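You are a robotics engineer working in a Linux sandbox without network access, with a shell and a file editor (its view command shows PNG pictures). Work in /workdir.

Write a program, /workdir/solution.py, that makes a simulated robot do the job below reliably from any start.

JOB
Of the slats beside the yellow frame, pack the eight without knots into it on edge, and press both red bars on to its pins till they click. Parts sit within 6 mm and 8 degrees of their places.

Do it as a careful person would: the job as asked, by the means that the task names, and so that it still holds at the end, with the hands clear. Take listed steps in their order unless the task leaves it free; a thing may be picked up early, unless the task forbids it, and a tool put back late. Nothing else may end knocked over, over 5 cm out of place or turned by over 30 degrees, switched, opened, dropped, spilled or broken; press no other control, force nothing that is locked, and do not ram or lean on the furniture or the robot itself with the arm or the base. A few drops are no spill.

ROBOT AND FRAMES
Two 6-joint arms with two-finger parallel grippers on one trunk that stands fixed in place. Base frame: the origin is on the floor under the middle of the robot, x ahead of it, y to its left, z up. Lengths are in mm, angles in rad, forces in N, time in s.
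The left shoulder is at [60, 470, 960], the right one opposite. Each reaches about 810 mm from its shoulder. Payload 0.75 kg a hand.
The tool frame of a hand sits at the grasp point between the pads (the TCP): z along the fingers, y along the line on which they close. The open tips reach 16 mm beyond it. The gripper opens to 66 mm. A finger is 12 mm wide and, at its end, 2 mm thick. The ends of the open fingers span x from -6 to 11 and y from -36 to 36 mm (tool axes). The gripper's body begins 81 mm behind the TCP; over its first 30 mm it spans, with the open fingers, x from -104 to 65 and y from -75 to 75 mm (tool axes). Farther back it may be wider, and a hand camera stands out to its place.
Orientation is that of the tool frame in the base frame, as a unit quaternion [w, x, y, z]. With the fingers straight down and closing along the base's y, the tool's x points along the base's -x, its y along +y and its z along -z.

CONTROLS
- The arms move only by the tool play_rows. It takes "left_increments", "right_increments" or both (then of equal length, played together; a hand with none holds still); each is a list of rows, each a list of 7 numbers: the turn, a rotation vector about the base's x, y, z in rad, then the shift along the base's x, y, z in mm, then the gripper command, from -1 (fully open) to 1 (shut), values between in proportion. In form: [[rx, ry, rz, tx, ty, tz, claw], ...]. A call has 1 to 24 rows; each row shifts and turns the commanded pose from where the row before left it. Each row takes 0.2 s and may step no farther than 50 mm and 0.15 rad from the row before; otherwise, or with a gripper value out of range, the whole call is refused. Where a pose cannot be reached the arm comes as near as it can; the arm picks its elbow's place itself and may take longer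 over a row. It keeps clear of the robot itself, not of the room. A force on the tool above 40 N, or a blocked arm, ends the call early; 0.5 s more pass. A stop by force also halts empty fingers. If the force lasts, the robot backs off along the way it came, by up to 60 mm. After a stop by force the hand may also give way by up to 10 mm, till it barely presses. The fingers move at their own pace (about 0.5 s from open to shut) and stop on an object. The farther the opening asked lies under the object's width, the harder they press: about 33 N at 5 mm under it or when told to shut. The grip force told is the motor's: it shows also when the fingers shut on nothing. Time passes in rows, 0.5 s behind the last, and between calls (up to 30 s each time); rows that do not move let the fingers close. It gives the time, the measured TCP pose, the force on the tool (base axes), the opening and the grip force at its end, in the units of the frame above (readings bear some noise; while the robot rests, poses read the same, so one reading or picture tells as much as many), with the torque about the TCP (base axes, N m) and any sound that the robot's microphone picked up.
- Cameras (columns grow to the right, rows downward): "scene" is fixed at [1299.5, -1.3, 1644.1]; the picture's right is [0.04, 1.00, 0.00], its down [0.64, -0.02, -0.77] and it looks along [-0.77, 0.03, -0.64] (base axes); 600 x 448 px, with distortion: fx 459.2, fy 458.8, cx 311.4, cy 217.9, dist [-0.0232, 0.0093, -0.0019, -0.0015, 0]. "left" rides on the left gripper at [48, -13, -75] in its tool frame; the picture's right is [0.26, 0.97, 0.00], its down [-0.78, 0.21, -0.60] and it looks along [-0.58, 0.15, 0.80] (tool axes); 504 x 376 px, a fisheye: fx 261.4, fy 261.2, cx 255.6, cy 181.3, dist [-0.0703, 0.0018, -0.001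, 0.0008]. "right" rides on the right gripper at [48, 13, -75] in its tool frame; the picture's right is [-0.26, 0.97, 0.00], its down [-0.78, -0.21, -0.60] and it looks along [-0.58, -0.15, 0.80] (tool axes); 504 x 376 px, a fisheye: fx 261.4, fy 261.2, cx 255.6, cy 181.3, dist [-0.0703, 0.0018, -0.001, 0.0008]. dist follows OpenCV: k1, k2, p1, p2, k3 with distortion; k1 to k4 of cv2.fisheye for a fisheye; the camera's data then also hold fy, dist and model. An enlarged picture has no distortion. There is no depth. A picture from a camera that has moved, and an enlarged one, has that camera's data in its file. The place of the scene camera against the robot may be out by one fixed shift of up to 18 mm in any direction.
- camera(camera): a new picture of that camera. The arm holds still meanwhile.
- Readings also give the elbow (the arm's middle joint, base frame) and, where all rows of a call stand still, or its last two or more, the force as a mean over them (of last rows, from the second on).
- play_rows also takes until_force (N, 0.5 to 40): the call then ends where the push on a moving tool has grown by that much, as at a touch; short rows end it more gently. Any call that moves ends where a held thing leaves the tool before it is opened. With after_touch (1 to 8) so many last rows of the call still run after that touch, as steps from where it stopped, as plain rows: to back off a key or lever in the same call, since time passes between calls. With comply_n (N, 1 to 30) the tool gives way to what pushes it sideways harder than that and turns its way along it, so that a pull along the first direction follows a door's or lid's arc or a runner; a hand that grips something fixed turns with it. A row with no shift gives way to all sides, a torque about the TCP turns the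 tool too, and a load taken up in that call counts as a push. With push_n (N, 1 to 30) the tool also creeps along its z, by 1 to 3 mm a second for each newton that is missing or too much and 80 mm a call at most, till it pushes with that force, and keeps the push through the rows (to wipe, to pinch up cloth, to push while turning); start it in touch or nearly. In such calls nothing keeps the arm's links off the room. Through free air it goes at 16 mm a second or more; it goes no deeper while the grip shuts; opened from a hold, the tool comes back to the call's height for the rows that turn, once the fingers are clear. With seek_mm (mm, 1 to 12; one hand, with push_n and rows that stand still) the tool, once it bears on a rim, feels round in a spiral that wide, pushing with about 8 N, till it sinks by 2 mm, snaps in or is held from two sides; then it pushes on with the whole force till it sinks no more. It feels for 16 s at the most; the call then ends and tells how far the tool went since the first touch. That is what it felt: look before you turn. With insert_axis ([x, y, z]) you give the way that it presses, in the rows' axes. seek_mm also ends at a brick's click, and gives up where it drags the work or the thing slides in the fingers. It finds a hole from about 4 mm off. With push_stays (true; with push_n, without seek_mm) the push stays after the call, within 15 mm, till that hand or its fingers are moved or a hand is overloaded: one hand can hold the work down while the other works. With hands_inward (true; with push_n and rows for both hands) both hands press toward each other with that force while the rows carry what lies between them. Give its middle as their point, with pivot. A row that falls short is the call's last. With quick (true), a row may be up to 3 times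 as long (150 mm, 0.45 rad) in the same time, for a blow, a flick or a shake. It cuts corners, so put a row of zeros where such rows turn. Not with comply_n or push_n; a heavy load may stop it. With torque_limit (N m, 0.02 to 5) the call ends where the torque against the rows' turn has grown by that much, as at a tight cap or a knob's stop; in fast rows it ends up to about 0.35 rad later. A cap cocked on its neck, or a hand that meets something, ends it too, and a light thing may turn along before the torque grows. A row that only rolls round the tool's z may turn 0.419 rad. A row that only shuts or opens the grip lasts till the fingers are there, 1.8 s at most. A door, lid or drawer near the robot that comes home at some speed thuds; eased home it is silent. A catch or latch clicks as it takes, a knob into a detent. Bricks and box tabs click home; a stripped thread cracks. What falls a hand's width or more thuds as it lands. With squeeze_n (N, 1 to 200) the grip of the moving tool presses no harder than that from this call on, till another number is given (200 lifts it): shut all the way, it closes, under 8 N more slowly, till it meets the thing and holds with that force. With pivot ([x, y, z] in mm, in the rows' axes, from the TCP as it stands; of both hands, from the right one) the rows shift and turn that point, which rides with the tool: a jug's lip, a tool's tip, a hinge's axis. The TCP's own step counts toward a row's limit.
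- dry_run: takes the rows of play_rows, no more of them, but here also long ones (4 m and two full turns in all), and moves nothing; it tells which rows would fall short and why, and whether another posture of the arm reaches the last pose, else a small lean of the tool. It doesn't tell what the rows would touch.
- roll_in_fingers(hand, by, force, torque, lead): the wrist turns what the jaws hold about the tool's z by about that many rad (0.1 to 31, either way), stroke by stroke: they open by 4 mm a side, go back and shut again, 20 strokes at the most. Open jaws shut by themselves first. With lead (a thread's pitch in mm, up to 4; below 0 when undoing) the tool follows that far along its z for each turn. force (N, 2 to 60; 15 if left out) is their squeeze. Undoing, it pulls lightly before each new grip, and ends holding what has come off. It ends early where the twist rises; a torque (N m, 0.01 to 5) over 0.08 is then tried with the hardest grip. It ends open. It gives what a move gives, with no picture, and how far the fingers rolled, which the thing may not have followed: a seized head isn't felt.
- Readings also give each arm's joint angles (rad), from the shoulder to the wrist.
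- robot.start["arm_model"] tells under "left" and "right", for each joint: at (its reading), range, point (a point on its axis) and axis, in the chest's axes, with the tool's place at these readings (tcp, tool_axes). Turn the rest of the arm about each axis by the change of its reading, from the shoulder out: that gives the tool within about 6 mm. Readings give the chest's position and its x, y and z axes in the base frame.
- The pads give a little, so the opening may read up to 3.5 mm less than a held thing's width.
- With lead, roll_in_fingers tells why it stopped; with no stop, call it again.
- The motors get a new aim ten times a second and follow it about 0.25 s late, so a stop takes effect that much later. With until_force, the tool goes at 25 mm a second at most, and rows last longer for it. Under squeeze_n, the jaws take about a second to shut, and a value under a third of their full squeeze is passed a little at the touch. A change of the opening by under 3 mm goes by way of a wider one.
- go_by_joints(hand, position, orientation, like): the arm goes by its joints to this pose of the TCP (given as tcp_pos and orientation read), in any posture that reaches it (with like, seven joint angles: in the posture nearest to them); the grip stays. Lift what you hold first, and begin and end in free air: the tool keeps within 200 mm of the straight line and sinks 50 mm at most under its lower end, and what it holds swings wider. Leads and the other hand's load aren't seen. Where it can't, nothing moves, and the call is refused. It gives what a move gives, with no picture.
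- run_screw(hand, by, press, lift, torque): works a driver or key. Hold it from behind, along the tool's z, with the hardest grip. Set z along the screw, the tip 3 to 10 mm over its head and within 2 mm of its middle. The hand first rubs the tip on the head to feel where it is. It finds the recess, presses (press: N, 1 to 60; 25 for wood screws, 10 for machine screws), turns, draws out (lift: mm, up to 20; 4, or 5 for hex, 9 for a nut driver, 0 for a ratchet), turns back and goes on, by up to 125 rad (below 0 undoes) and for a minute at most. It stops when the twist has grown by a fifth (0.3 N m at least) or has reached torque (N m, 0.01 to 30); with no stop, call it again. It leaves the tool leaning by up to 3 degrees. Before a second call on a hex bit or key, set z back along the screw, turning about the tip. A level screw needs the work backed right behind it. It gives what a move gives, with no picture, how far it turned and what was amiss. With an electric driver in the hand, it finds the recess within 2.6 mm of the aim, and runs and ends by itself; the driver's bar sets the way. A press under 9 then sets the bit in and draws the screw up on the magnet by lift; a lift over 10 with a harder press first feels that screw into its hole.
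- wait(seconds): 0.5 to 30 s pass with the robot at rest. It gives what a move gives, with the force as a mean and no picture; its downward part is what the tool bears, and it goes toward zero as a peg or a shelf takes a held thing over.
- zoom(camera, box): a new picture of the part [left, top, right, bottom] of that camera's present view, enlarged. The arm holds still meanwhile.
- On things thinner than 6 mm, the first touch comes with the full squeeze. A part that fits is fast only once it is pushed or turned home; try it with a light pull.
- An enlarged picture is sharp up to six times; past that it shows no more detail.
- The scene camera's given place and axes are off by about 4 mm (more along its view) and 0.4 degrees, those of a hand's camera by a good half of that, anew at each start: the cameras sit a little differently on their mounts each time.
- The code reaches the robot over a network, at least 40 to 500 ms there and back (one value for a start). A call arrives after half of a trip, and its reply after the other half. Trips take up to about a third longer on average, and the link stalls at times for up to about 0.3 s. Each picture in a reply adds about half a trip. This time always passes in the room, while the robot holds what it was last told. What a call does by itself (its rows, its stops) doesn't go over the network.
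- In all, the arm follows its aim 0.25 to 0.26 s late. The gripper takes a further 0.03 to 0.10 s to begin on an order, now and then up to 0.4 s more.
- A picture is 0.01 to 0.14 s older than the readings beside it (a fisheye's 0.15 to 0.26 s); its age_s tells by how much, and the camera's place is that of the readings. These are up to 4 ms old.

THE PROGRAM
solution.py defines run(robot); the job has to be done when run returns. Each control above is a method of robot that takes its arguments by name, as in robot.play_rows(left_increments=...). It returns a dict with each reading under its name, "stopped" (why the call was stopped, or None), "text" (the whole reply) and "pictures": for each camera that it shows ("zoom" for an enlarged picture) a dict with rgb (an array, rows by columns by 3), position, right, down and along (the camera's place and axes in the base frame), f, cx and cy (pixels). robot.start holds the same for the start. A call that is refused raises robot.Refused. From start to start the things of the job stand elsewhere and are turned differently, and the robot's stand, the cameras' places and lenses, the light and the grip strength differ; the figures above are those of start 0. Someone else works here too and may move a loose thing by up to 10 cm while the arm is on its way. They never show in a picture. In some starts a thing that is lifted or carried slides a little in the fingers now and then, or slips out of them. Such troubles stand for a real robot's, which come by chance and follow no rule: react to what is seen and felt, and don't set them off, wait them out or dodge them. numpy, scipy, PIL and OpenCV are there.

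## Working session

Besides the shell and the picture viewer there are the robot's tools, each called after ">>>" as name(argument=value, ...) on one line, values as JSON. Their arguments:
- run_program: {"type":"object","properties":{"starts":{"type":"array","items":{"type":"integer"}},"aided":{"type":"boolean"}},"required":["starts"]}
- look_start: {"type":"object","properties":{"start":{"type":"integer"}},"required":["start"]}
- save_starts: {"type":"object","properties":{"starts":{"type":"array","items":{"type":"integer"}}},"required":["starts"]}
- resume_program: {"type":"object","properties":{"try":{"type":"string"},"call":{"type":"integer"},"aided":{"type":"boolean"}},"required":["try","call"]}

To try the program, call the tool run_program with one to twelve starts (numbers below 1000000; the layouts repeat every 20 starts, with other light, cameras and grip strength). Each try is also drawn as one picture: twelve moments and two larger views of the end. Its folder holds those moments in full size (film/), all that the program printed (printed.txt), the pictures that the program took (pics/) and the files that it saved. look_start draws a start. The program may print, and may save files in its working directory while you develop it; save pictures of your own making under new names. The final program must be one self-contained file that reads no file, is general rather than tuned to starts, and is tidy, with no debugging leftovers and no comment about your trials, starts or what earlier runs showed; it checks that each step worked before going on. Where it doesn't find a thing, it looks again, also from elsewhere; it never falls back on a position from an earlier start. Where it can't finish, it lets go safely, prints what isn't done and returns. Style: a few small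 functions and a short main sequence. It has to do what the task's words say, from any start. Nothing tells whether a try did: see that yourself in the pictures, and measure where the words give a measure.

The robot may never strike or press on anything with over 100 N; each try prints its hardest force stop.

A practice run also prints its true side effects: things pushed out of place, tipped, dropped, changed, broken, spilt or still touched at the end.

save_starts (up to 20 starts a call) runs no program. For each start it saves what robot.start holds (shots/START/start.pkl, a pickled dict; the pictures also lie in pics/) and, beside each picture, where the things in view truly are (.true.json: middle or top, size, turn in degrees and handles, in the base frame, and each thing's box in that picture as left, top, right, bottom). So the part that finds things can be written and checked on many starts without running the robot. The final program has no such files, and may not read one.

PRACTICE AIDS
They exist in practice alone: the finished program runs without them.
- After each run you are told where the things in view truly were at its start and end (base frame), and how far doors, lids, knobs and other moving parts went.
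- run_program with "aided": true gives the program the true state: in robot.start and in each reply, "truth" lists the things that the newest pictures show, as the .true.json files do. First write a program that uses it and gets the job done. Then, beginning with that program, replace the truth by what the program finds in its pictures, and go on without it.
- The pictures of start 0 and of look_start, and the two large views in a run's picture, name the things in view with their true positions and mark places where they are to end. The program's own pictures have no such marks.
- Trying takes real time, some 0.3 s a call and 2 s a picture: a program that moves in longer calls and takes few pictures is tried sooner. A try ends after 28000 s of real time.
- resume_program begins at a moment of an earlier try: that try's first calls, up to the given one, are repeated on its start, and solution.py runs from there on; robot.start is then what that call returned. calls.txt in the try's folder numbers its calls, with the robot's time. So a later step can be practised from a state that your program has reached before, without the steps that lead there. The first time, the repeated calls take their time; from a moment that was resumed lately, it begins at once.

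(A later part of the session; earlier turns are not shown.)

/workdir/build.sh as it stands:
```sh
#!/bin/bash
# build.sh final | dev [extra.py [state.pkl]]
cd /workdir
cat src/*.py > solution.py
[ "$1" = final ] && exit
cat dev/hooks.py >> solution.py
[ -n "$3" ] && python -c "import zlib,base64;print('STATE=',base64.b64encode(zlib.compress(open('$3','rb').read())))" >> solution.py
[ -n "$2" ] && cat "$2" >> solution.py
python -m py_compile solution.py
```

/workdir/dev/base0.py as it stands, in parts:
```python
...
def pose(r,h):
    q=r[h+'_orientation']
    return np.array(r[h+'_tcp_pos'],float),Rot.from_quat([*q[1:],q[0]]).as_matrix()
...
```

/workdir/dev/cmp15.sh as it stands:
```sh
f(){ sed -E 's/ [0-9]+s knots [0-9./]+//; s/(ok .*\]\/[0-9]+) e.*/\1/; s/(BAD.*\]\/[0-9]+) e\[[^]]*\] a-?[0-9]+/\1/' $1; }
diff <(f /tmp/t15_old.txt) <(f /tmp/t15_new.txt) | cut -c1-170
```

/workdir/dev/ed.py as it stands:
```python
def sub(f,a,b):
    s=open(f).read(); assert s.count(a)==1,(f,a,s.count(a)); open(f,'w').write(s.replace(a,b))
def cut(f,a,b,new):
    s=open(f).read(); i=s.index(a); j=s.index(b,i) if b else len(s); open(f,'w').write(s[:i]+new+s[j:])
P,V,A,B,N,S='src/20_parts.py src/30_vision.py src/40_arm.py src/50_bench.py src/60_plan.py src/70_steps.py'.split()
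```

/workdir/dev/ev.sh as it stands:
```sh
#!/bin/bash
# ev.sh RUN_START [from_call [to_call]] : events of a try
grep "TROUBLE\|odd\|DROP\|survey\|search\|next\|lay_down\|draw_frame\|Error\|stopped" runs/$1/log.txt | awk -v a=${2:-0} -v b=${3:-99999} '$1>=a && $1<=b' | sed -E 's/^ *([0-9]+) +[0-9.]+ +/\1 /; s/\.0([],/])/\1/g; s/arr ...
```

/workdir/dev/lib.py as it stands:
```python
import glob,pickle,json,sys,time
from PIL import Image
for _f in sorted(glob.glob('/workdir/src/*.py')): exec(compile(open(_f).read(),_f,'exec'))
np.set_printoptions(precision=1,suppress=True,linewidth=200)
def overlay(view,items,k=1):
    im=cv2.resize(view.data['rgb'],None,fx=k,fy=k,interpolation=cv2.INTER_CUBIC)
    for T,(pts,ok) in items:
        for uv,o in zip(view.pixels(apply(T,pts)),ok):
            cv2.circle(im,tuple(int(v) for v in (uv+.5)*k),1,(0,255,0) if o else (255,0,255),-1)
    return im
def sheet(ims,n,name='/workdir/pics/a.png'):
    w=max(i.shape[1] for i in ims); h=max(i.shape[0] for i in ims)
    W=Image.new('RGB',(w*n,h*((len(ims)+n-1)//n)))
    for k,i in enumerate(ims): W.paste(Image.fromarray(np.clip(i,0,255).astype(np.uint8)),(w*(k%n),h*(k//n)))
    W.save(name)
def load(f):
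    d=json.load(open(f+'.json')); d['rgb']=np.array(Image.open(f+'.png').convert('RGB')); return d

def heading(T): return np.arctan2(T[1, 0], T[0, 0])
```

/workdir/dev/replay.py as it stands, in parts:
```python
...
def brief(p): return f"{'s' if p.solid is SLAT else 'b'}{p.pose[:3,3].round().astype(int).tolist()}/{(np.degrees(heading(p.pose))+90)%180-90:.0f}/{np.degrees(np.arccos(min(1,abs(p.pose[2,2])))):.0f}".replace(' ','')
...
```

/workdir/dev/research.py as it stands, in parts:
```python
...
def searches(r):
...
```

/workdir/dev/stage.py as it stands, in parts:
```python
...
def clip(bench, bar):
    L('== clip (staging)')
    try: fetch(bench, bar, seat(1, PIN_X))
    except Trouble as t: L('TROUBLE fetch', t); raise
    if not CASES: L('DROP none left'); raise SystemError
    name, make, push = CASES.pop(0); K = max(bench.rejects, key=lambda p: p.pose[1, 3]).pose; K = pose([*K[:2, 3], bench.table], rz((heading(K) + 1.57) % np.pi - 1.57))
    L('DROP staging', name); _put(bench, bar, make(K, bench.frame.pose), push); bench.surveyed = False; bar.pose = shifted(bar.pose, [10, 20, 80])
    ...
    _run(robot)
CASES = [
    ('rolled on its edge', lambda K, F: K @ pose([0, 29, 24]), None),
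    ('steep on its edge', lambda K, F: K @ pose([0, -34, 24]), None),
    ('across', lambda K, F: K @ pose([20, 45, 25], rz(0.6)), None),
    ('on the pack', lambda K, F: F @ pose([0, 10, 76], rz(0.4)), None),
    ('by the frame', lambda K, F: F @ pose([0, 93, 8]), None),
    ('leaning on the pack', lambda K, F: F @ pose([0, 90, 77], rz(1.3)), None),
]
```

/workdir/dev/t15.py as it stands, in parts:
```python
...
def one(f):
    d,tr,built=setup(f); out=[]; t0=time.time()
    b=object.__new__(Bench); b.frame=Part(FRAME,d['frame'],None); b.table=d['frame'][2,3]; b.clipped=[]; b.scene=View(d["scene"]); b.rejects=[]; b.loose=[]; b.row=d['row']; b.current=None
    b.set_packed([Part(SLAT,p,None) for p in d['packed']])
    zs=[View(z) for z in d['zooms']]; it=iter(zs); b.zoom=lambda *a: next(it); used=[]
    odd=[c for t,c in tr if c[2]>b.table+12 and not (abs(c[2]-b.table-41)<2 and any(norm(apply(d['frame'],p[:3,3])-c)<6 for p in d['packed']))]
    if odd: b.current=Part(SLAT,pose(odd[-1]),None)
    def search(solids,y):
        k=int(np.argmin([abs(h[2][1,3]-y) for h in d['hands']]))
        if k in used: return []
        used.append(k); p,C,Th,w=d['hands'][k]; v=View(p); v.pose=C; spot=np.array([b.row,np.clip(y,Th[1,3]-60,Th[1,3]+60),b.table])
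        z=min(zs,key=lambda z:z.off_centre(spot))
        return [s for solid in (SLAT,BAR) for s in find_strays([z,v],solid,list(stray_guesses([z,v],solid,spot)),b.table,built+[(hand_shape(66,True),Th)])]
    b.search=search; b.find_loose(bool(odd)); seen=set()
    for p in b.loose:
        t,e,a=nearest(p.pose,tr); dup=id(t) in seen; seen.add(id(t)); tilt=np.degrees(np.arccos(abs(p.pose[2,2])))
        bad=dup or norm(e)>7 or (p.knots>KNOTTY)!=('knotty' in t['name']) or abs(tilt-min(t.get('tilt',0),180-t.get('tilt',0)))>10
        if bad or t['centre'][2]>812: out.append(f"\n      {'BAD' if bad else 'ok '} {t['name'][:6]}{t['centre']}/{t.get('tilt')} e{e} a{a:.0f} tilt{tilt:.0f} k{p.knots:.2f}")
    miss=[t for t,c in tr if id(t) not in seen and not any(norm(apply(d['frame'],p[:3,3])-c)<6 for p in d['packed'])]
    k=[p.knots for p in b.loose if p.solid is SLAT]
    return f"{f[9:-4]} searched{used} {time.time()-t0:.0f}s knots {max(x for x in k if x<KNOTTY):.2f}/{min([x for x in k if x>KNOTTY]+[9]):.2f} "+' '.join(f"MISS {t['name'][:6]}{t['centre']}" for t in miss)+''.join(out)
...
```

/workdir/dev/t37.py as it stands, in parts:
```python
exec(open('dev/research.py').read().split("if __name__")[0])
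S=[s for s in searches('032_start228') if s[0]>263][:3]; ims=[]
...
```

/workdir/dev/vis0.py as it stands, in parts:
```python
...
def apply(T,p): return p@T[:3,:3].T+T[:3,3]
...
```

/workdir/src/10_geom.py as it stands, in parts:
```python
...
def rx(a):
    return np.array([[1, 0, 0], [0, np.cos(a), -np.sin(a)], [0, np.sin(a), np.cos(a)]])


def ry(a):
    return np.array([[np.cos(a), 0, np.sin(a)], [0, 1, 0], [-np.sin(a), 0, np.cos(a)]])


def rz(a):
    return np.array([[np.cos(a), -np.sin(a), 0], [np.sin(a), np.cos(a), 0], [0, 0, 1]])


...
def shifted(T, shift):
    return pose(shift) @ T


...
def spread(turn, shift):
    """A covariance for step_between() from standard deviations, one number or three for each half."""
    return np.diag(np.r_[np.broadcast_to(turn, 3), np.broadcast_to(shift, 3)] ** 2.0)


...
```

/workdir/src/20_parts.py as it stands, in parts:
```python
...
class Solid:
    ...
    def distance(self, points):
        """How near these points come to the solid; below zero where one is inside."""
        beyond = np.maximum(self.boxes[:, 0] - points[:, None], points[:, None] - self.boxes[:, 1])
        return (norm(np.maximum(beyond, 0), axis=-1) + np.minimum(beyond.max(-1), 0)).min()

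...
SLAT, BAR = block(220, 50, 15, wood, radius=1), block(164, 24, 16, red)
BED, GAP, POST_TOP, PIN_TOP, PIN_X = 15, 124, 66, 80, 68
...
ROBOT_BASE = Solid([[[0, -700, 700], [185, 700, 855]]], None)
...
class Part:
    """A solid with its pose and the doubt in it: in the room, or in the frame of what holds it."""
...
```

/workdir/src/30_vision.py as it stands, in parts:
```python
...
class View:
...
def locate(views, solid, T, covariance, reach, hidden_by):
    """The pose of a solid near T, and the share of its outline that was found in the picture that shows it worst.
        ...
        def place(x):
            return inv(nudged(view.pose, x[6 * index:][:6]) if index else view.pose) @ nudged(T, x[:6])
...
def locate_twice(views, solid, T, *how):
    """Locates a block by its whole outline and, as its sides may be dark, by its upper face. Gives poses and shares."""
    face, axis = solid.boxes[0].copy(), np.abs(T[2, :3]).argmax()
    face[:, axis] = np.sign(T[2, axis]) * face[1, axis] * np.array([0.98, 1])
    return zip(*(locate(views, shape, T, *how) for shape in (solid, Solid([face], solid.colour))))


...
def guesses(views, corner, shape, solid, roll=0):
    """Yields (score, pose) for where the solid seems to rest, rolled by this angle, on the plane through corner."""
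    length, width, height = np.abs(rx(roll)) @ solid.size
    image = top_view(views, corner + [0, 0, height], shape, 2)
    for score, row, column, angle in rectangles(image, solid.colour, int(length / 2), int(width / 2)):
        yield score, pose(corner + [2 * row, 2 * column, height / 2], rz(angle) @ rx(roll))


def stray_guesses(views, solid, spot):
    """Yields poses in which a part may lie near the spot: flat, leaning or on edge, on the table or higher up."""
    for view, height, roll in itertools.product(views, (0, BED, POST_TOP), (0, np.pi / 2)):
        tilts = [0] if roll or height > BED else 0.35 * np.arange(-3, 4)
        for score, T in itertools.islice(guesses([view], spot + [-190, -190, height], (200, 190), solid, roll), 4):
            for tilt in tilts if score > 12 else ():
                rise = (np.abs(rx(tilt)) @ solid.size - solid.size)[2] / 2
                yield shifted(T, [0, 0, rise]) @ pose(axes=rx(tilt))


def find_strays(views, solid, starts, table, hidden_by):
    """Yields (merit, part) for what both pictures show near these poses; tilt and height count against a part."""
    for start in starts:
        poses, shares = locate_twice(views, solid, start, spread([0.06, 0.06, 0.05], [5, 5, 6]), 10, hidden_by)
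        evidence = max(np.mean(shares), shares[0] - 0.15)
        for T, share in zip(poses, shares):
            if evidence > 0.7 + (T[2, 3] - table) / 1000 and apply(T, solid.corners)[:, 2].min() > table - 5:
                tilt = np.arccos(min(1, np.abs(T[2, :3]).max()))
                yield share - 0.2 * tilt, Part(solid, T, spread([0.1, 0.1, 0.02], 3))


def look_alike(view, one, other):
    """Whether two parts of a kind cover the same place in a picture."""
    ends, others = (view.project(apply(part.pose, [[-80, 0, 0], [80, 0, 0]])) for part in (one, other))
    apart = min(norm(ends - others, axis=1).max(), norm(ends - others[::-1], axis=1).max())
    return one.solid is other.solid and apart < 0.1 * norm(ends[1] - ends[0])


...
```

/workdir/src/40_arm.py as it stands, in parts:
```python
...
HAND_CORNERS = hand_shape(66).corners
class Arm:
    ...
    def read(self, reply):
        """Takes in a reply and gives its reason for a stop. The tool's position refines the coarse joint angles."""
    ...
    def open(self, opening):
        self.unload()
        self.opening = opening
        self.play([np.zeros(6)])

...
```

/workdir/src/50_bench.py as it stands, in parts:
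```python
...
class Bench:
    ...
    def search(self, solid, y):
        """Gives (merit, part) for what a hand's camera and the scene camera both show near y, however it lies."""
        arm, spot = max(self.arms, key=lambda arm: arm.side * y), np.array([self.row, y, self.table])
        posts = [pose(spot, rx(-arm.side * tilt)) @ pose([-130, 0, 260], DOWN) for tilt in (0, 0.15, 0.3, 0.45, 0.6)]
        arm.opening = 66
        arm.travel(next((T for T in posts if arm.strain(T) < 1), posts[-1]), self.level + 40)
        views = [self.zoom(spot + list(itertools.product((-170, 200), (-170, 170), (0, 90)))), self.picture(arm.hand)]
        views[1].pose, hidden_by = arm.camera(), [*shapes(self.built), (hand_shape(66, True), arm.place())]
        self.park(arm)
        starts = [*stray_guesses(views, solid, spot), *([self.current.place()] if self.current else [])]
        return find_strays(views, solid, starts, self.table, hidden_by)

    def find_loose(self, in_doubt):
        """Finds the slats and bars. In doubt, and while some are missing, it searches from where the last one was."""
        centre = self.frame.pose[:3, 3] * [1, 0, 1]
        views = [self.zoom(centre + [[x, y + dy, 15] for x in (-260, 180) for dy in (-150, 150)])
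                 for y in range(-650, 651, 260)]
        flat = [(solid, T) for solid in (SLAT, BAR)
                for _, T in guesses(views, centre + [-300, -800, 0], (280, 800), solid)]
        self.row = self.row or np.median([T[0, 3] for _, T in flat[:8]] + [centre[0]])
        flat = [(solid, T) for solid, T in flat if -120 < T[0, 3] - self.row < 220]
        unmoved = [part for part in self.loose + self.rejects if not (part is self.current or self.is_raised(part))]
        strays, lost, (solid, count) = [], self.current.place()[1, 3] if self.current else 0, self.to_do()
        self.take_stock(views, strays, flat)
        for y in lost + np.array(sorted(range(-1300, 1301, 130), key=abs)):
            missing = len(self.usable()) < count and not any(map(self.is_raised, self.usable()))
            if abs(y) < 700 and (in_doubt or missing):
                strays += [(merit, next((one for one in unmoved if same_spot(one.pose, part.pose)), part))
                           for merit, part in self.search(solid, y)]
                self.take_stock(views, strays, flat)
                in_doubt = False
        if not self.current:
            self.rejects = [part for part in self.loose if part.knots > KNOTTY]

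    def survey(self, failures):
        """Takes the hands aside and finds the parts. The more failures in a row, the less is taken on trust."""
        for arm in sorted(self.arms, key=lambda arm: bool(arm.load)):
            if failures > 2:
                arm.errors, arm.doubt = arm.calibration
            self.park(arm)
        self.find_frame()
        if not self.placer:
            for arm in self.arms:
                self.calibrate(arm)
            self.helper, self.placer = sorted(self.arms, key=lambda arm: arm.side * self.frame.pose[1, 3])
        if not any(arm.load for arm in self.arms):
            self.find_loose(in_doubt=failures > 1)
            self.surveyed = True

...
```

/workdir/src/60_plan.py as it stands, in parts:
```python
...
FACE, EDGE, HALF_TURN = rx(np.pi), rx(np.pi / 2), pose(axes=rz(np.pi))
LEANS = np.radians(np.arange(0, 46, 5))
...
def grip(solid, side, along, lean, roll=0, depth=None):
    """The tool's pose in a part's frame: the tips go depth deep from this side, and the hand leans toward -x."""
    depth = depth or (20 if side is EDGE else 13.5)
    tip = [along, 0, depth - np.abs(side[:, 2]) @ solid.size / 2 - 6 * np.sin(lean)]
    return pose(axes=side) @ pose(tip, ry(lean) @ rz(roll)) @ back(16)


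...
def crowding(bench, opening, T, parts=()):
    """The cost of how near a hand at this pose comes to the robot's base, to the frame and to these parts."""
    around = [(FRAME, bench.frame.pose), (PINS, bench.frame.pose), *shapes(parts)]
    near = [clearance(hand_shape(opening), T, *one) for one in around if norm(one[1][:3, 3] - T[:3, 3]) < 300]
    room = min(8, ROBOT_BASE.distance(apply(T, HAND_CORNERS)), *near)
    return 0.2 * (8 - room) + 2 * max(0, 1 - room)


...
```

View /workdir/pics/a.png

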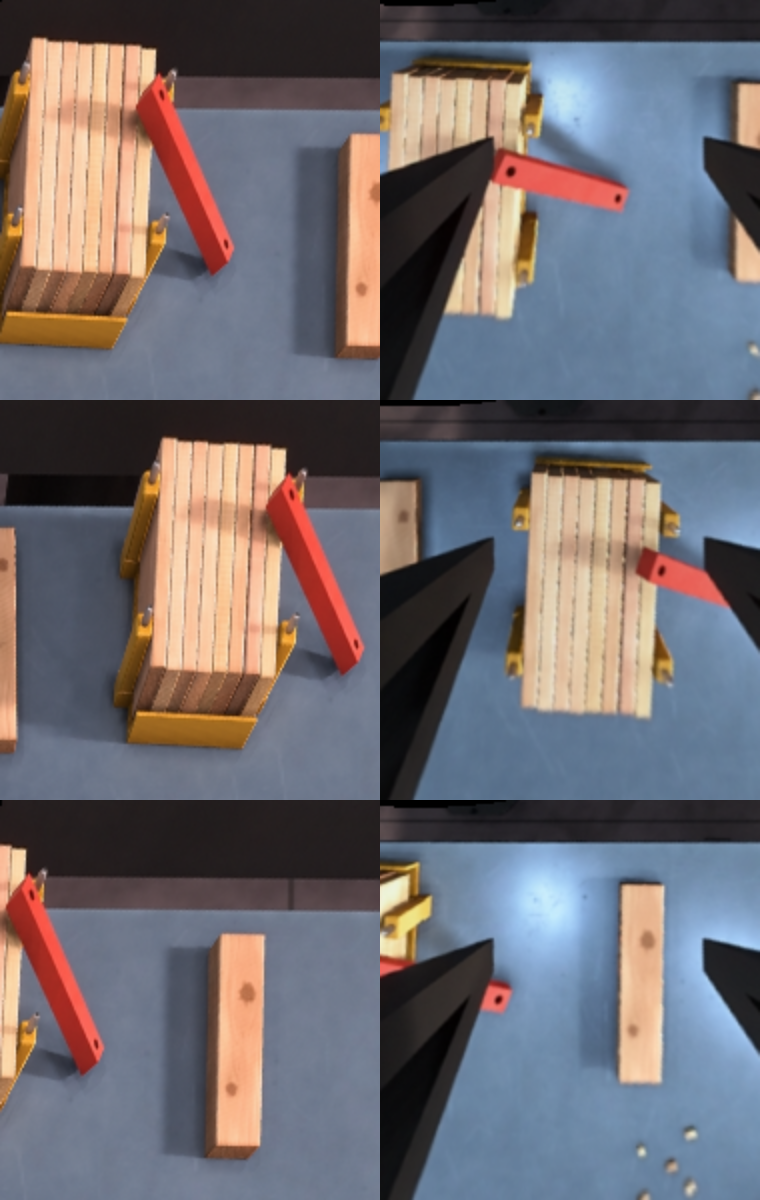

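```bash
cd /workdir && python - <<'E'
exec(open('dev/ed.py').read())
cut(V,'def stray_guesses','def find_strays','''def guesses_near(view, solid, spot, height, roll, count):
    """The best guesses for the pose of a part that rests, so rolled, this high above the table near the spot."""
    found = guesses([view], spot + [-190, -190, height], (200, 190), solid, roll)
    return list(itertools.islice(found, count))


def lying_guesses(views, solid, spot):
    """Yields poses in which a part may lie near the spot: flat, leaning or on edge, on the table or higher up."""
    for view, height, roll in itertools.product(views, (0, BED, POST_TOP), (0, np.pi / 2)):
        tilts = [0] if roll or height > BED else 0.35 * np.arange(-3, 4)
        for score, T in guesses_near(view, solid, spot, height, roll, 4):
            for tilt in tilts if score > 12 else ():
                rise = (np.abs(rx(tilt)) @ solid.size - solid.size)[2] / 2
                yield shifted(T, [0, 0, rise]) @ pose(axes=rx(tilt))


def propped_guesses(views, solid, spot):
    """Yields poses with one end on the table and the other propped up, along a line that both pictures show."""
    eyes = np.array([view.pose[:3, 3] for view in views])
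    for roll in 0, np.pi / 2:
        for pair in itertools.product(*(guesses_near(view, solid, spot, 20, roll, 8) for view in views)):
            normals = np.array([np.cross(T[:3, 3] - eye, T[:3, 0]) for (_, T), eye in zip(pair, eyes)])
            foot, slope = (np.linalg.pinv([*normals, [0, 0, 1]]) @ np.c_[[*(normals * eyes).sum(1), 0], [0, 0, 1]]).T
            pitch = np.arctan2(1, norm(slope[:2]))
            axes = rz(np.arctan2(slope[1], slope[0])) @ ry(-pitch) @ rx(roll)
            middle = foot + slope * (spot[2] + np.abs(axes[2]) @ solid.size / 2)
            if 0.1 < pitch < 1 and norm(middle - spot) < 200:
                yield pose(middle, axes)


''')
sub(B,'''        starts = [*stray_guesses(views, solid, spot), *([self.current.place()] if self.current else [])]
''','''        starts = [*lying_guesses(views, solid, spot), *propped_guesses(views, solid, spot)]
        starts += [self.current.place()] if self.current else []
''')
for f in 'dev/t15.py','dev/research.py':
    import re
    s=open(f).read(); s=re.sub(r'list\(stray_guesses\(([^()]*)\)\)',r'[*lying_guesses(\1),*propped_guesses(\1)]',s); open(f,'w').write(s)
E
python dev/research.py 032_start228 283 | tail -4;  python dev/research.py 032_start228 165 | tail -3; python dev/research.py 032_start228 283 >/dev/null
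```

```text
   b[383,174,840]/68/90 ['b[385,175,844]/71/90', 'b[381,176,840]/66/90'] [0.17, 0.11]
   b[379,180,856]/56/26 ['b[384,189,860]/58/28', 'b[382,182,854]/55/25'] [0.39, 0.39]
   b[369,168,861]/54/90 ['b[373,173,869]/58/87', 'b[366,169,858]/58/88'] [0.37, 0.37]
   b[377,187,860]/54/90 ['b[386,192,857]/58/86', 'b[377,187,858]/53/86'] [0.53, 0.29]
   b[331,389,831]/29/7 ['b[333,390,833]/28/8', 'b[331,392,831]/28/8'] [0.2, 0.22]
   b[359,410,837]/29/90 ['b[362,410,837]/28/88', 'b[362,409,838]/28/90'] [0.25, 0.32]
   b[268,353,834]/29/90 ['b[268,353,834]/29/90', 'b[268,353,834]/29/90'] [0.03, 0.02]
```

View /workdir/pics/a.png

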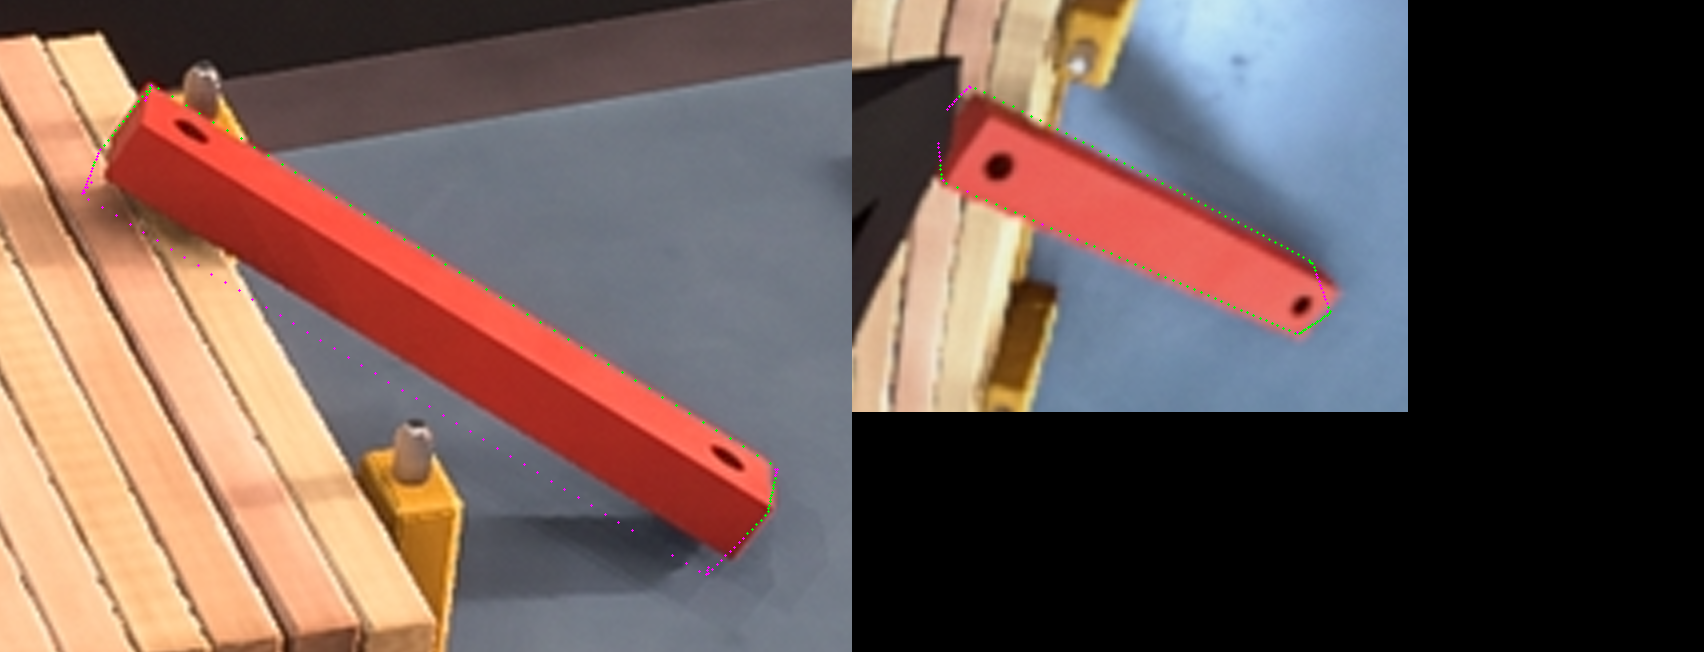

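```bash
cd /workdir && python - <<'E'
exec(open('dev/ed.py').read())
sub(V,'''                yield pose(middle, axes)
''','''                yield from (pose(middle, axes @ rx(tilt)) for tilt in (-0.3, 0, 0.3))
''')
E
python dev/research.py 032_start228 283 | tail -9
```

```text
   b[379,180,856]/56/31 ['b[383,186,861]/58/33', 'b[380,185,859]/53/32'] [0.43, 0.29]
   b[379,180,856]/56/26 ['b[384,189,860]/58/28', 'b[382,182,854]/55/25'] [0.39, 0.39]
   b[379,180,856]/56/31 ['b[385,185,856]/58/31', 'b[385,188,854]/56/32'] [0.34, 0.42]
   b[369,168,861]/54/75 ['b[373,169,868]/56/75', 'b[372,168,863]/55/69'] [0.16, 0.27]
   b[369,168,861]/54/90 ['b[373,173,869]/58/87', 'b[366,169,858]/58/88'] [0.37, 0.37]
   b[369,168,861]/54/75 ['b[373,176,866]/58/77', 'b[367,172,866]/58/78'] [0.31, 0.43]
   b[377,187,860]/54/75 ['b[386,193,858]/58/73', 'b[375,190,862]/52/76'] [0.54, 0.28]
   b[377,187,860]/54/90 ['b[386,192,857]/58/86', 'b[377,187,858]/53/86'] [0.53, 0.29]
   b[377,187,860]/54/75 ['b[383,193,856]/59/76', 'b[376,188,858]/58/77'] [0.51, 0.52]
```

```bash
cd /workdir && python - <<'E'
exec(open('dev/ed.py').read())
sub(V,'''                yield from (pose(middle, axes @ rx(tilt)) for tilt in (-0.3, 0, 0.3))
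''','''                for along, tilt in itertools.product((-12, 0, 12), (-0.3, 0, 0.3)):
                    yield pose(middle, axes) @ pose([along, 0, 0], rx(tilt))
''')
E
python dev/research.py 032_start228 283 | tail -27 | head -9
```

```text
   b[385,189,851]/56/31 ['b[386,192,857]/58/32', 'b[383,192,855]/53/32'] [0.67, 0.25]
   b[385,189,851]/56/26 ['b[386,193,858]/58/27', 'b[386,188,850]/54/25'] [0.7, 0.38]
   b[385,189,851]/56/31 ['b[387,189,853]/59/31', 'b[386,189,853]/56/31'] [0.53, 0.42]
   b[379,180,856]/56/31 ['b[383,186,861]/58/33', 'b[380,185,859]/53/32'] [0.43, 0.29]
   b[379,180,856]/56/26 ['b[384,189,860]/58/28', 'b[382,182,854]/55/25'] [0.39, 0.39]
   b[379,180,856]/56/31 ['b[385,185,856]/58/31', 'b[385,188,854]/56/32'] [0.34, 0.42]
   b[373,172,862]/56/31 ['b[377,177,867]/58/33', 'b[373,175,866]/54/30'] [0.34, 0.31]
   b[373,172,862]/56/26 ['b[377,178,867]/58/27', 'b[374,171,860]/55/25'] [0.36, 0.3]
   b[373,172,862]/56/31 ['b[378,173,863]/58/31', 'b[377,174,862]/56/31'] [0.31, 0.37]
```

View /workdir/pics/a.png

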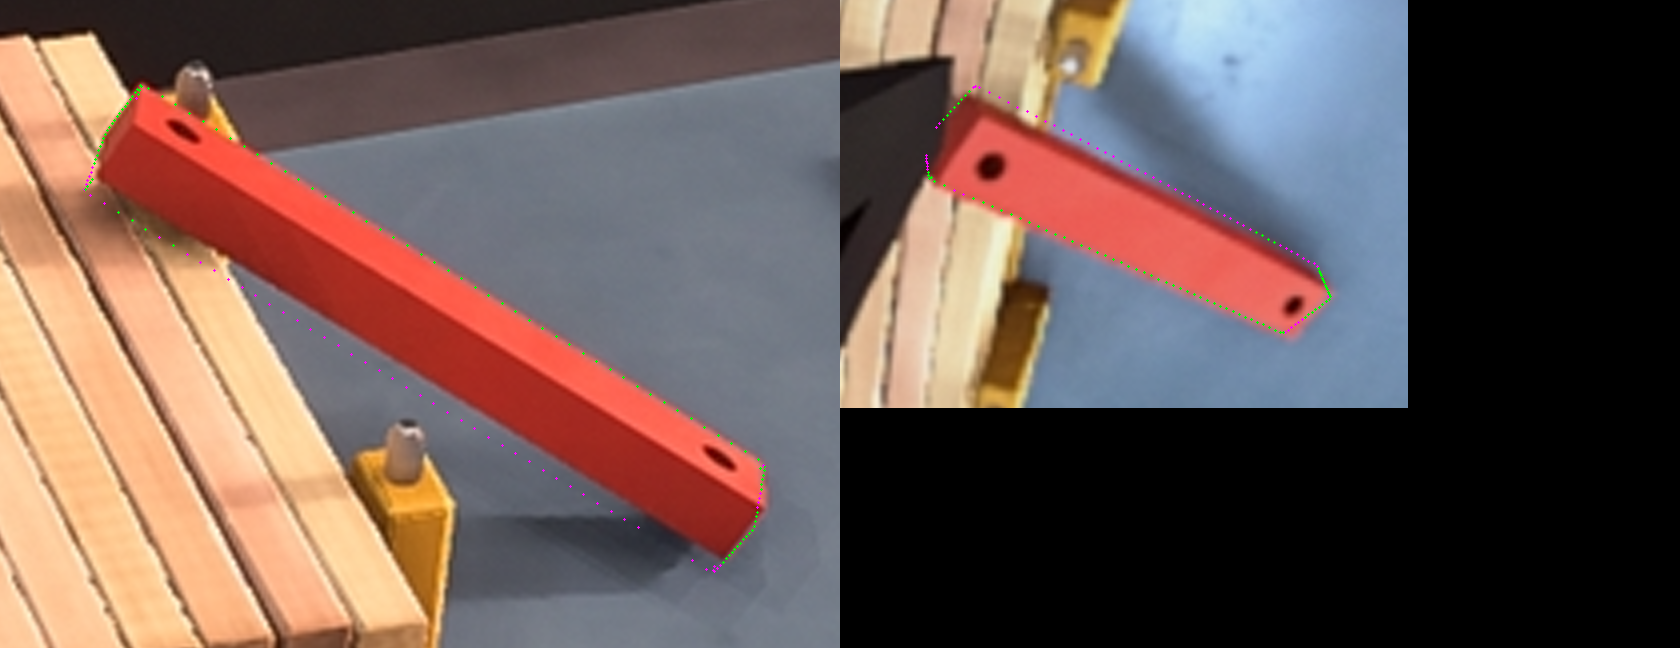

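```bash
cd /workdir && cat > dev/t38.py <<'E'
exec(open('dev/research.py').read().split("if __name__")[0])
for r,call in (('032_start228',283),('031_start228',266)):
  c,b,spot,views,hid,odd=[s for s in searches(r) if s[0]==call][0]; print(odd)
  for s in [*lying_guesses(views,BAR,spot),*propped_guesses(views,BAR,spot)]:
    D=spread([0.06,0.06,0.05],[5,5,6]); T,sh=locate(views,BAR,s,D,10,hid)
    if sh<0.4: continue
    out=[]
    for w,reach in ((0.3,10),(0.3,5)):
        roll=np.pad(w*T[:3,0],(0,3)); poses,shares=locate_twice(views,BAR,T,D+np.outer(roll,roll),reach,hid); out+=[brief(Part(BAR,poses[0],0)),np.round(shares,2).tolist()]
    print(brief(Part(BAR,s,0)),brief(Part(BAR,T,0)),round(sh,2),*out)
E
python dev/t38.py
```

```text
['kee[386.0, 188.0, 847.0]/59.0/31']
b[385,189,851]/56/31 b[386,192,857]/58/32 0.67 b[387,192,858]/59/30 [0.7, 0.56] b[387,192,858]/59/31 [0.63, 0.55]
b[385,189,851]/56/26 b[386,193,858]/58/27 0.7 b[386,194,860]/58/31 [0.97, 0.44] b[386,194,860]/58/31 [0.97, 0.57]
b[385,189,851]/56/31 b[387,189,853]/59/31 0.53 b[386,194,860]/58/31 [0.97, 0.41] b[388,188,854]/59/31 [0.5, 0.58]
b[379,180,856]/56/31 b[383,186,861]/58/33 0.43 b[387,192,858]/59/31 [0.64, 0.56] b[384,188,860]/59/32 [0.37, 0.55]
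b[375,177,855]/54/90 b[379,181,864]/58/87 0.41 b[383,185,862]/58/84 [0.41, 0.6] b[380,182,864]/59/84 [0.39, 0.59]
b[375,177,855]/54/75 b[380,186,861]/59/78 0.43 b[387,192,858]/58/85 [0.53, 0.6] b[382,186,861]/58/86 [0.39, 0.56]
b[383,196,855]/54/75 b[386,193,857]/58/73 0.55 b[386,194,860]/58/57 [0.79, 0.6] b[387,192,858]/58/83 [0.63, 0.51]
b[383,196,855]/54/90 b[386,193,857]/58/86 0.53 b[387,192,858]/58/83 [0.55, 0.6] b[387,192,858]/58/83 [0.55, 0.6]
b[383,196,855]/54/75 b[384,193,856]/58/76 0.52 b[386,192,857]/58/84 [0.52, 0.53] b[383,193,857]/59/70 [0.57, 0.52]
b[377,187,860]/54/75 b[386,193,858]/58/73 0.54 b[386,194,860]/58/57 [0.8, 0.6] b[387,192,858]/58/83 [0.64, 0.5]
b[377,187,860]/54/90 b[386,192,857]/58/86 0.53 b[387,192,858]/58/83 [0.55, 0.6] b[387,192,858]/58/84 [0.56, 0.6]
b[377,187,860]/54/75 b[383,193,856]/59/76 0.51 b[386,192,857]/58/85 [0.53, 0.53] b[383,193,857]/59/70 [0.58, 0.51]
['kee[405.0, 424.0, 814.0]/0.0/42']
b[403,427,827]/0/60 b[407,428,826]/-0/54 0.87 b[407,428,827]/-0/53 [0.89, 0.93] b[407,428,827]/-0/53 [0.89, 0.94]
b[403,427,827]/0/40 b[406,428,826]/-1/41 0.97 b[407,428,827]/-1/41 [0.97, 0.53] b[407,428,827]/-1/41 [0.97, 0.5]
b[403,427,825]/0/20 b[406,427,823]/-1/21 0.5 b[407,428,826]/-1/41 [0.97, 0.53] b[407,428,826]/-1/41 [0.97, 0.52]
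b[403,427,821]/0/0 b[406,426,822]/-1/0 0.41 b[407,426,823]/-1/18 [0.49, 0.53] b[406,426,822]/-1/1 [0.4, 0.54]
b[403,427,825]/0/20 b[407,427,821]/-1/22 0.42 b[407,429,822]/-1/43 [0.49, 0.53] b[407,427,821]/-1/26 [0.41, 0.53]
b[403,427,827]/0/40 b[407,428,822]/-1/43 0.49 b[407,429,822]/-1/44 [0.49, 0.53] b[407,429,822]/-1/44 [0.49, 0.46]
b[411,419,825]/0/90 b[409,422,826]/-1/90 0.44 b[408,423,825]/-1/89 [0.44, 0.92] b[408,423,825]/-1/90 [0.43, 0.5]
b[405,433,825]/-2/90 b[406,433,827]/-1/89 0.44 b[408,432,828]/-1/56 [0.47, 0.49] b[407,433,828]/-1/88 [0.42, 0.02]
```

```bash
cd /workdir && python - <<'E'
exec(open('dev/ed.py').read())
sub(V,'''                for along, tilt in itertools.product((-12, 0, 12), (-0.3, 0, 0.3)):
                    yield pose(middle, axes) @ pose([along, 0, 0], rx(tilt))
''','''                yield from (pose(middle + along * axes[:, 0], axes) for along in (-12, 0, 12))
''')
cut(V,'def find_strays','def look_alike','''def stray_fits(views, solid, start, hidden_by):
    """Yields (evidence, share, pose) for fits from this start. A fair one is fitted again with its roll left free."""
    doubt = spread([0.06, 0.06, 0.05], [5, 5, 6])
    poses, shares = locate_twice(views, solid, start, doubt, 10, hidden_by)
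    yield from ((np.mean(shares), share, T) for T, share in zip(poses, shares))
    if shares[0] > 0.45:
        roll = np.pad(0.3 * start[:3, 0], (0, 3))
        T, share = locate(views, solid, poses[0], doubt + np.outer(roll, roll), 10, hidden_by)
        yield share - 0.13, share, T


def find_strays(views, solid, starts, table, hidden_by):
    """Yields (merit, part) for what both pictures show near these poses; tilt and height count against a part."""
    for start in starts:
        for evidence, share, T in stray_fits(views, solid, start, hidden_by):
            if evidence > 0.7 + (T[2, 3] - table) / 1000 and apply(T, solid.corners)[:, 2].min() > table - 5:
                tilt = np.arccos(min(1, np.abs(T[2, :3]).max()))
                yield share - 0.2 * tilt, Part(solid, T, spread([0.1, 0.1, 0.02], 3))


''')
sub(V,'''0.35 * np.arange(-3, 4)''','''[0, 0.4, -0.4, 0.8, -0.8]''')
sub(B,'''    def find_loose(self, in_doubt):
        """Finds the slats and bars. In doubt, and while some are missing, it searches from where the last one was."""''','''    def find_loose(self, in_doubt, aside):
        """Finds the slats and bars.

        In doubt, and while some are missing, it searches outward from a spot so far aside of where the last one was.
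        """''')
sub(B,'''        for y in lost + np.array(''','''        for y in lost + aside + np.array(''')
sub(B,'''self.find_loose(in_doubt=failures > 1)''','''self.find_loose(in_doubt=failures > 1, aside=(45, -45, 0)[failures % 3] if failures > 2 else 0)''')
sub(N,'''    """The cost of how near a hand at this pose comes to the robot's base, to the frame and to these parts."""''','''    """The cost of how near a hand at this pose comes to the robot's base, the table, the frame and these parts."""''')
sub(N,'''    room = min(8, ROBOT_BASE.distance(apply(T, HAND_CORNERS)), *near)
''','''    body = apply(T, HAND_CORNERS[HAND_CORNERS[:, 2] < -30])
    room = min(8, ROBOT_BASE.distance(body), body[:, 2].min() - bench.table, *near)
''')
sub('dev/t15.py','b.find_loose(bool(odd))','b.find_loose(bool(odd),0)')
E
python - <<'E'
exec(open('/workdir/dev/lib.py').read())
body=HAND_CORNERS[HAND_CORNERS[:,2]<-30]
for solid in SLAT,BAR:
  for lean in LEANS[::3]:
    print(round(np.degrees(lean)),[round(apply(pose([0,0,solid.size[2]/2])@grip(solid,FACE,0,lean,r),body)[:,2].min(),1) for r in (0,np.pi)])
E
(time python dev/t15.py) > /tmp/t15_new.txt 2>&1; bash dev/cmp15.sh; grep "ok " /tmp/t15_new.txt | cut -c7-100
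```

```text
0 [np.float64(51.5), np.float64(51.5)]
15 [np.float64(44.9), np.float64(44.9)]
30 [np.float64(35.3), np.float64(35.3)]
45 [np.float64(12.8), np.float64(19.9)]
0 [np.float64(52.5), np.float64(52.5)]
15 [np.float64(45.9), np.float64(45.9)]
30 [np.float64(36.3), np.float64(36.3)]
45 [np.float64(13.8), np.float64(20.9)]
Still running in the background as job /tmp/bash_jobs.1000/10b667ef9b4f (pid 2613).
```

```bash
cd /workdir; tail -n +9 /tmp/bash_jobs.1000/10b667ef9b4f/stdout; grep -o "searched\[[0-9]\] [0-9]*s" /tmp/t15_new.txt | awk '{print $2}' | tr '\n' ' '
```

```text
47c47
<       BAD clean [509.0, -92.0, 832.0]/32 tilt15 k0.00
---
>       ok  clean [509.0, -92.0, 832.0]/32
49c49
<       BAD clean [509.0, -92.0, 832.0]/32 tilt15 k0.00
---
>       ok  clean [509.0, -92.0, 832.0]/32
71a72,75
> 
> real	11m16.369s
> user	21m56.437s
> sys	0m2.936s
ok  clean [481.0, 137.0, 830.0]/4 e[-1.   0.6 -2.2] a0 tilt4 k0.00
ok  clean [490.0, 82.0, 891.0]/90 e[ 0.2 -1.6 -0.1] a-1 tilt89 k0.00
ok  clean [481.0, 137.0, 830.0]/4 e[-0.5 -0.  -1.5] a0 tilt4 k0.00
ok  clean [382.0, -81.0, 822.0]/180 e[ 0.9 -0.2  1.8] a-0 tilt1 k0.00
ok  clean [382.0, -81.0, 822.0]/180 e[ 1.1 -0.3  2. ] a-0 tilt1 k0.00
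ok  clean [382.0, -81.0, 822.0]/180 e[ 1.1 -0.3  2.1] a-0 tilt1 k0.00
ok  clean [382.0, -81.0, 822.0]/180 e[ 1.1 -0.3  2. ] a-1 tilt1 k0.00
ok  clean [382.0, -81.0, 822.0]/180 e[ 1.1 -0.2  2.1] a-1 tilt1 k0.00
ok  clean [483.0, 158.0, 841.0]/90 e[ 0.3 -0.1 -0.6] a0 tilt89 k0.00
ok  clean [483.0, 158.0, 841.0]/90 e[-0.1  1.  -1.4] a0 tilt89 k0.00
ok  clean [389.0, 104.0, 823.0]/180 e[-1.  -0.  -1.2] a0 tilt0 k0.00
ok  clean [389.0, 104.0, 823.0]/180 e[ 0.3 -1.1  2.4] a-0 tilt3 k0.00
ok  clean [524.0, 95.0, 823.0]/0 e[-1.1  1.2 -2.3] a-0 tilt0 k0.00
ok  clean [506.0, -137.0, 822.0]/0 e[-0.7 -0.5 -1.3] a0 tilt0 k0.00
ok  clean [506.0, -137.0, 822.0]/0 e[-0.7 -0.6 -1.2] a0 tilt0 k0.00
ok  clean [509.0, -92.0, 832.0]/32 e[-0.9  0.1 -1.2] a1 tilt32 k0.00
ok  clean [509.0, -92.0, 832.0]/32 e[-1.3  0.8 -2.4] a1 tilt32 k0.00
ok  keeper[486.0, 374.0, 823.0]/0 e[ 0.9  1.6 -0.9] a0 tilt0 k0.00
ok  keeper[486.0, 374.0, 823.0]/0 e[ 1.2  1.1 -0.4] a0 tilt0 k0.00
ok  clean [540.0, -80.0, 822.0]/0 e[-1.5  1.7 -4.8] a0 tilt0 k0.06
ok  keeper[486.0, 374.0, 823.0]/0 e[ 1.1  1.3 -0.5] a0 tilt0 k0.00
ok  clean [540.0, -80.0, 822.0]/0 e[-1.4  1.4 -4.4] a0 tilt0 k0.06
ok  keeper[486.0, 374.0, 823.0]/0 e[ 1.2  1.2 -0.4] a0 tilt0 k0.00
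ok  clean [540.0, -80.0, 822.0]/0 e[-0.1 -0.4 -0.7] a0 tilt0 k0.00
ok  keeper[486.0, 374.0, 823.0]/0 e[ 1.2  1.1 -0.3] a0 tilt0 k0.00
ok  clean [513.0, -155.0, 836.0]/11 e[-1.4 -0.9 -2.7] a-0 tilt9 k0.00
ok  clean [398.0, -61.0, 820.0]/173 e[ 1.2 -0.3 -0.2] a0 tilt7 k0.00
33s 34s 45s 46s 47s 46s 47s 28s 29s 28s 27s 36s 47s 43s 46s 49s 47s 44s 
```

```bash
cd /workdir && python - <<'E'
s=open('dev/stage.py').read()
s=s[:s.index('CASES = [')]+'''CASES = [
    ('leaning on the pack', lambda K, F: F @ pose([0, 90, 77], rz(1.3)), None),
    ('rolled on its edge', lambda K, F: K @ pose([0, 32, 17], rx(-0.5)), None),
    ('rolled on its edge', lambda K, F: K @ pose([0, 27, 24]), None),
    ('rolled on its other edge', lambda K, F: K @ pose([0, -32, 17], rx(0.5)), None),
    ('leaning on the pack', lambda K, F: F @ pose([-10, 110, 77], rz(1.0)), None),
]
'''
s=s.replace("raise SystemError","bench.clipped = [bar, bar]; return")
open('dev/stage.py','w').write(s)
E
./build.sh dev dev/stage.py runs/030_start228/state_42.pkl
```

```text
(no output)
```

>>> resume_program(try="028_start228", call=670, aided=true)

```text
start 228: the program ran to its end; ended at 2222 s after 394 calls; force stops 0; side effects: keeper is still touched; picture: runs/033_start228/film.png
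truly, at the start (base frame, mm): pack frame middle [387.0, 82.0, 840.0], turned -92.0 degrees; clean short slat middle [421.0, 219.0, 807.0], turned 178.0 degrees; clean short slat middle [509.0, 321.0, 807.0], turned 1.0 degrees; clean short slat middle [377.0, 486.0, 807.0], turned 2.0 degrees; clean short slat middle [403.0, 566.0, 807.0], turned -4.0 degrees; clean short slat middle [377.0, -61.0, 807.0], turned 1.0 degrees; clean short slat middle [381.0, -199.0, 807.0], turned 180.0 degrees; clean short slat middle [421.0, -286.0, 807.0], turned -1.0 degrees; clean short slat middle [386.0, -373.0, 807.0], turned 1.0 degrees; keeper bar middle [361.0, 662.0, 808.0], turned 180.0 degrees; keeper bar middle [369.0, -504.0, 808.0], turned -1.0 degrees; knotty short slat middle [403.0, -130.0, 807.0], turned 1.0 degrees; meter on key middle [578.0, -170.0, 825.0], slid to -0.0 (shut 0.0, open 2.0); rubber stamp middle [580.0, -260.0, 839.0], turned -82.0 degrees; moisture meter middle [610.0, -170.0, 813.0], turned -90.0 degrees; knotty short slat middle [403.0, 392.0, 807.0], turned 0.0 degrees
truly, at the end (base frame, mm): pack frame middle [387.0, 82.0, 840.0], turned -92.0 degrees; clean short slat middle [382.0, 28.0, 841.0], turned 178.0 degrees; clean short slat middle [386.0, 58.0, 841.0], turned -2.0 degrees; clean short slat middle [387.0, 88.0, 841.0], turned -2.0 degrees; clean short slat middle [388.0, 118.0, 841.0], turned -2.0 degrees; clean short slat middle [386.0, 43.0, 841.0], turned -2.0 degrees; clean short slat middle [388.0, 73.0, 841.0], turned 178.0 degrees; clean short slat middle [388.0, 103.0, 841.0], turned -2.0 degrees; clean short slat middle [389.0, 134.0, 841.0], turned -2.0 degrees; keeper bar middle [385.0, 196.0, 876.0], turned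 -128.0 degrees; keeper bar middle [369.0, -504.0, 808.0], turned -1.0 degrees; knotty short slat middle [404.0, 391.0, 807.0], turned 0.0 degrees; knotty short slat middle [403.0, -130.0, 807.0], turned 1.0 degrees; wood crumb middle [687.0, 434.0, 802.0], turned 61.0 degrees; wood crumb middle [727.0, 409.0, 802.0], turned 5.0 degrees; meter on key middle [578.0, -170.0, 825.0], slid to -0.0 (shut 0.0, open 2.0)
truly, parts that move: meter on key slides from 0 (shut) to 2 (open) mm: -0 at the start, -0 to -0 on the way, -0 at the end
A step failed: a part slipped out of the left hand.
A step failed: a part is not where it was expected.
```

```bash
cd /workdir && ./build.sh final; r=$(ls runs | tail -1); echo $r; dev/ev.sh $r; grep -A12 "== pick" runs/$r/log.txt | grep "move\|shut" | cut -c1-120
```

```text
033_start228
13 survey [0, 2, 2] [386.2 88.2 812.9] -2.4
13 next bar [419.5 456.8 820.8] 0 0 
26 DROP staging leaning on the pack
s199:1 49 odd kee[388, 194, 844]/-133/31
49 survey [0, 2, 2] [386.2 88.2 813. ] -2.5
49 next bar [388.5 200.3 856.5] -134 31 
61 REPLY play_rows ['stopped in row 6 (left hand): the held thing left the tool; the commanded pose i']
61 TROUBLE pick a part slipped out of the left hand
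62 odd kee[399, 190, 842]/-149/25
62 TROUBLE fetch a part slipped out of the left hand
81 odd kee[399, 190, 842]/-149/25
81 survey [0, 2, 2] [386.3 88.2 813.1] -2.4
81 next bar [367.8 219.8 821. ] 9 0 
85 TROUBLE pick a part is not where it was expected
86 odd kee[399, 190, 842]/-149/25
86 TROUBLE fetch a part is not where it was expected
s220:2 110 odd kee[399, 190, 842]/-149/25
110 survey [0, 2, 2] [386.4 88.1 813.2] -2.4
110 next bar [398.7 196.6 853.8] -149 25 
125 DROP staging rolled on its edge
s447:4 149 odd kee[405, 425, 812]/0/90
149 survey [0, 2, 2] [386.4 88.1 813.2] -2.4
149 next bar [407.4 429.9 824.5] 0 89 
199 DROP staging rolled on its edge
s445:6 226 odd kee[404, 433, 812]/-1/90
226 survey [0, 2, 2] [386.4 88.1 813.1] -2.4
226 next bar [404.1 439.7 822.7] -1 89 
273 DROP staging rolled on its other edge
s383:6 299 odd kee[404, 350, 812]/180/90
299 survey [0, 2, 2] [386.4 88.1 813.1] -2.4
299 next bar [405.8 355.2 823.7] -1 89 
351 DROP staging leaning on the pack
s220:0 s90:2 378 odd kee[382, 196, 844]/-129/151
378 survey [0, 2, 2] [386.5 88.1 813.1] -2.5
378 next bar [383.2 201.3 857.4] -129 30 
394 DROP none left
  18 1489.7   move l [ 0.  -0.2 -0.2  1.   0.4  0.9] F [ 0.9 -0.1  3.5] w 32.7
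  22 1494.0   move l [-0.   0.1  0.1  0.3 -0.5 -0.5] F [0.9 0.6 2.6] w 32.7
  25 1496.2   shut l 23.4 19.9 [ 0.   0.  -0.  -0.3  0.  -0.4]
  26 1498.2   move l [-0.1 -0.2 -0.1  0.5 -0.1  1.4] F [ 0.5 -0.1 -5.4] w 23.4
  53 1560.7   move l [ 0.2 -0.2  0.1  0.3  0.5 -0.7] F [0.1 1.2 4. ] w 32.8
  57 1565.1   move l [-0.  -0.2  0.1  0.9  0.1  0.1] F [-5.8  2.8  2.6] w 32.8
  60 1567.5   shut l 23.1 19.8 [-0.1  0.1  0.   0.7 -0.6 -0.7]
 115 1667.7   move l [ 0.1  0.   0.1 -0.2  0.8 -0.2] F [ 1.5 -1.3  3.6] w 33.2
 121 1674.0   move l [ 0.1  0.1  0.1  0.1 -0.1 -0.2] F [1.7 0.2 3. ] w 33.2
 124 1676.0   shut l 23.5 19.7 [-0.1 -0.  -0.  -0.2  0.  -0.5]
 125 1677.9   move l [ 0.3 -0.1  0.1  0.5  0.9  0.6] F [ 0.2 -0.1 -5.2] w 23.5
 154 1736.3   move l [-0.   0.1  0.1  0.1  0.5 -1.2] F [1.2 0.  2.9] w 25.2
 161 1744.0   move l [-0.2 -0.4 -0.1  0.7 -0.4 -1. ] F [ 2.2 -0.1  3.1] w 25.2
 164 1746.2   shut l 15.0 20.5 [ 0.   0.2  0.  -0.5  0.2 -1. ]
 165 1748.1   move l [-0.  -0.8  0.3  1.9 -0.3  0.4] F [ 3.3  0.2 -5.5] w 15.0
 230 1886.3   move l [-0.2 -0.3  0.1 -0.3 -0.8  0.3] F [ 1.4 -0.3  4.1] w 25.5
 234 1890.6   move l [-0.1  0.1 -0.   0.3 -0.6  0.7] F [ 1.9 -0.4  2.2] w 25.5
 237 1892.6   shut l 15.2 20.4 [ 0.2 -0.   0.2  0.   0.1 -0.4]
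 238 1894.5   move l [ 0.  -0.3  0.1  2.2  0.3  2. ] F [ 0.1  0.9 -6.6] w 15.2
 304 2043.7   move l [ 0.2  0.3  0.3  0.1  1.  -0.7] F [ 1.9 -0.3  3.6] w 25.5
 312 2052.8   move l [ 0.3  0.1 -0.3  0.3 -0.3 -0.5] F [ 1.9 -0.3  3.2] w 25.5
 315 2055.1   shut l 15.2 19.7 [-0.   0.1 -0.1 -0.3  0.3 -0.6]
 316 2057.0   move l [ 0.2 -0.4  0.4  2.8 -0.2  1.3] F [ 0.7 -0.2 -6.1] w 15.2
 382 2209.2   move l [ 0.1  0.  -0.2 -1.8 -0.6  0.4] F [-1.4  1.1  2.5] w 32.9
 390 2217.9   move l [ 0.  -0.5 -0.   0.7 -1.   0.6] F [-4.8  1.6  2.6] w 32.9
 393 2219.9   shut l 23.0 20.1 [-0.2 -0.1 -0.1  0.4 -0.5  0.1]
 394 2221.8   move l [ 0.3 -0.5  0.2  1.   1.1  1.1] F [-0.3 -0.6 -7.1] w 23.0
```

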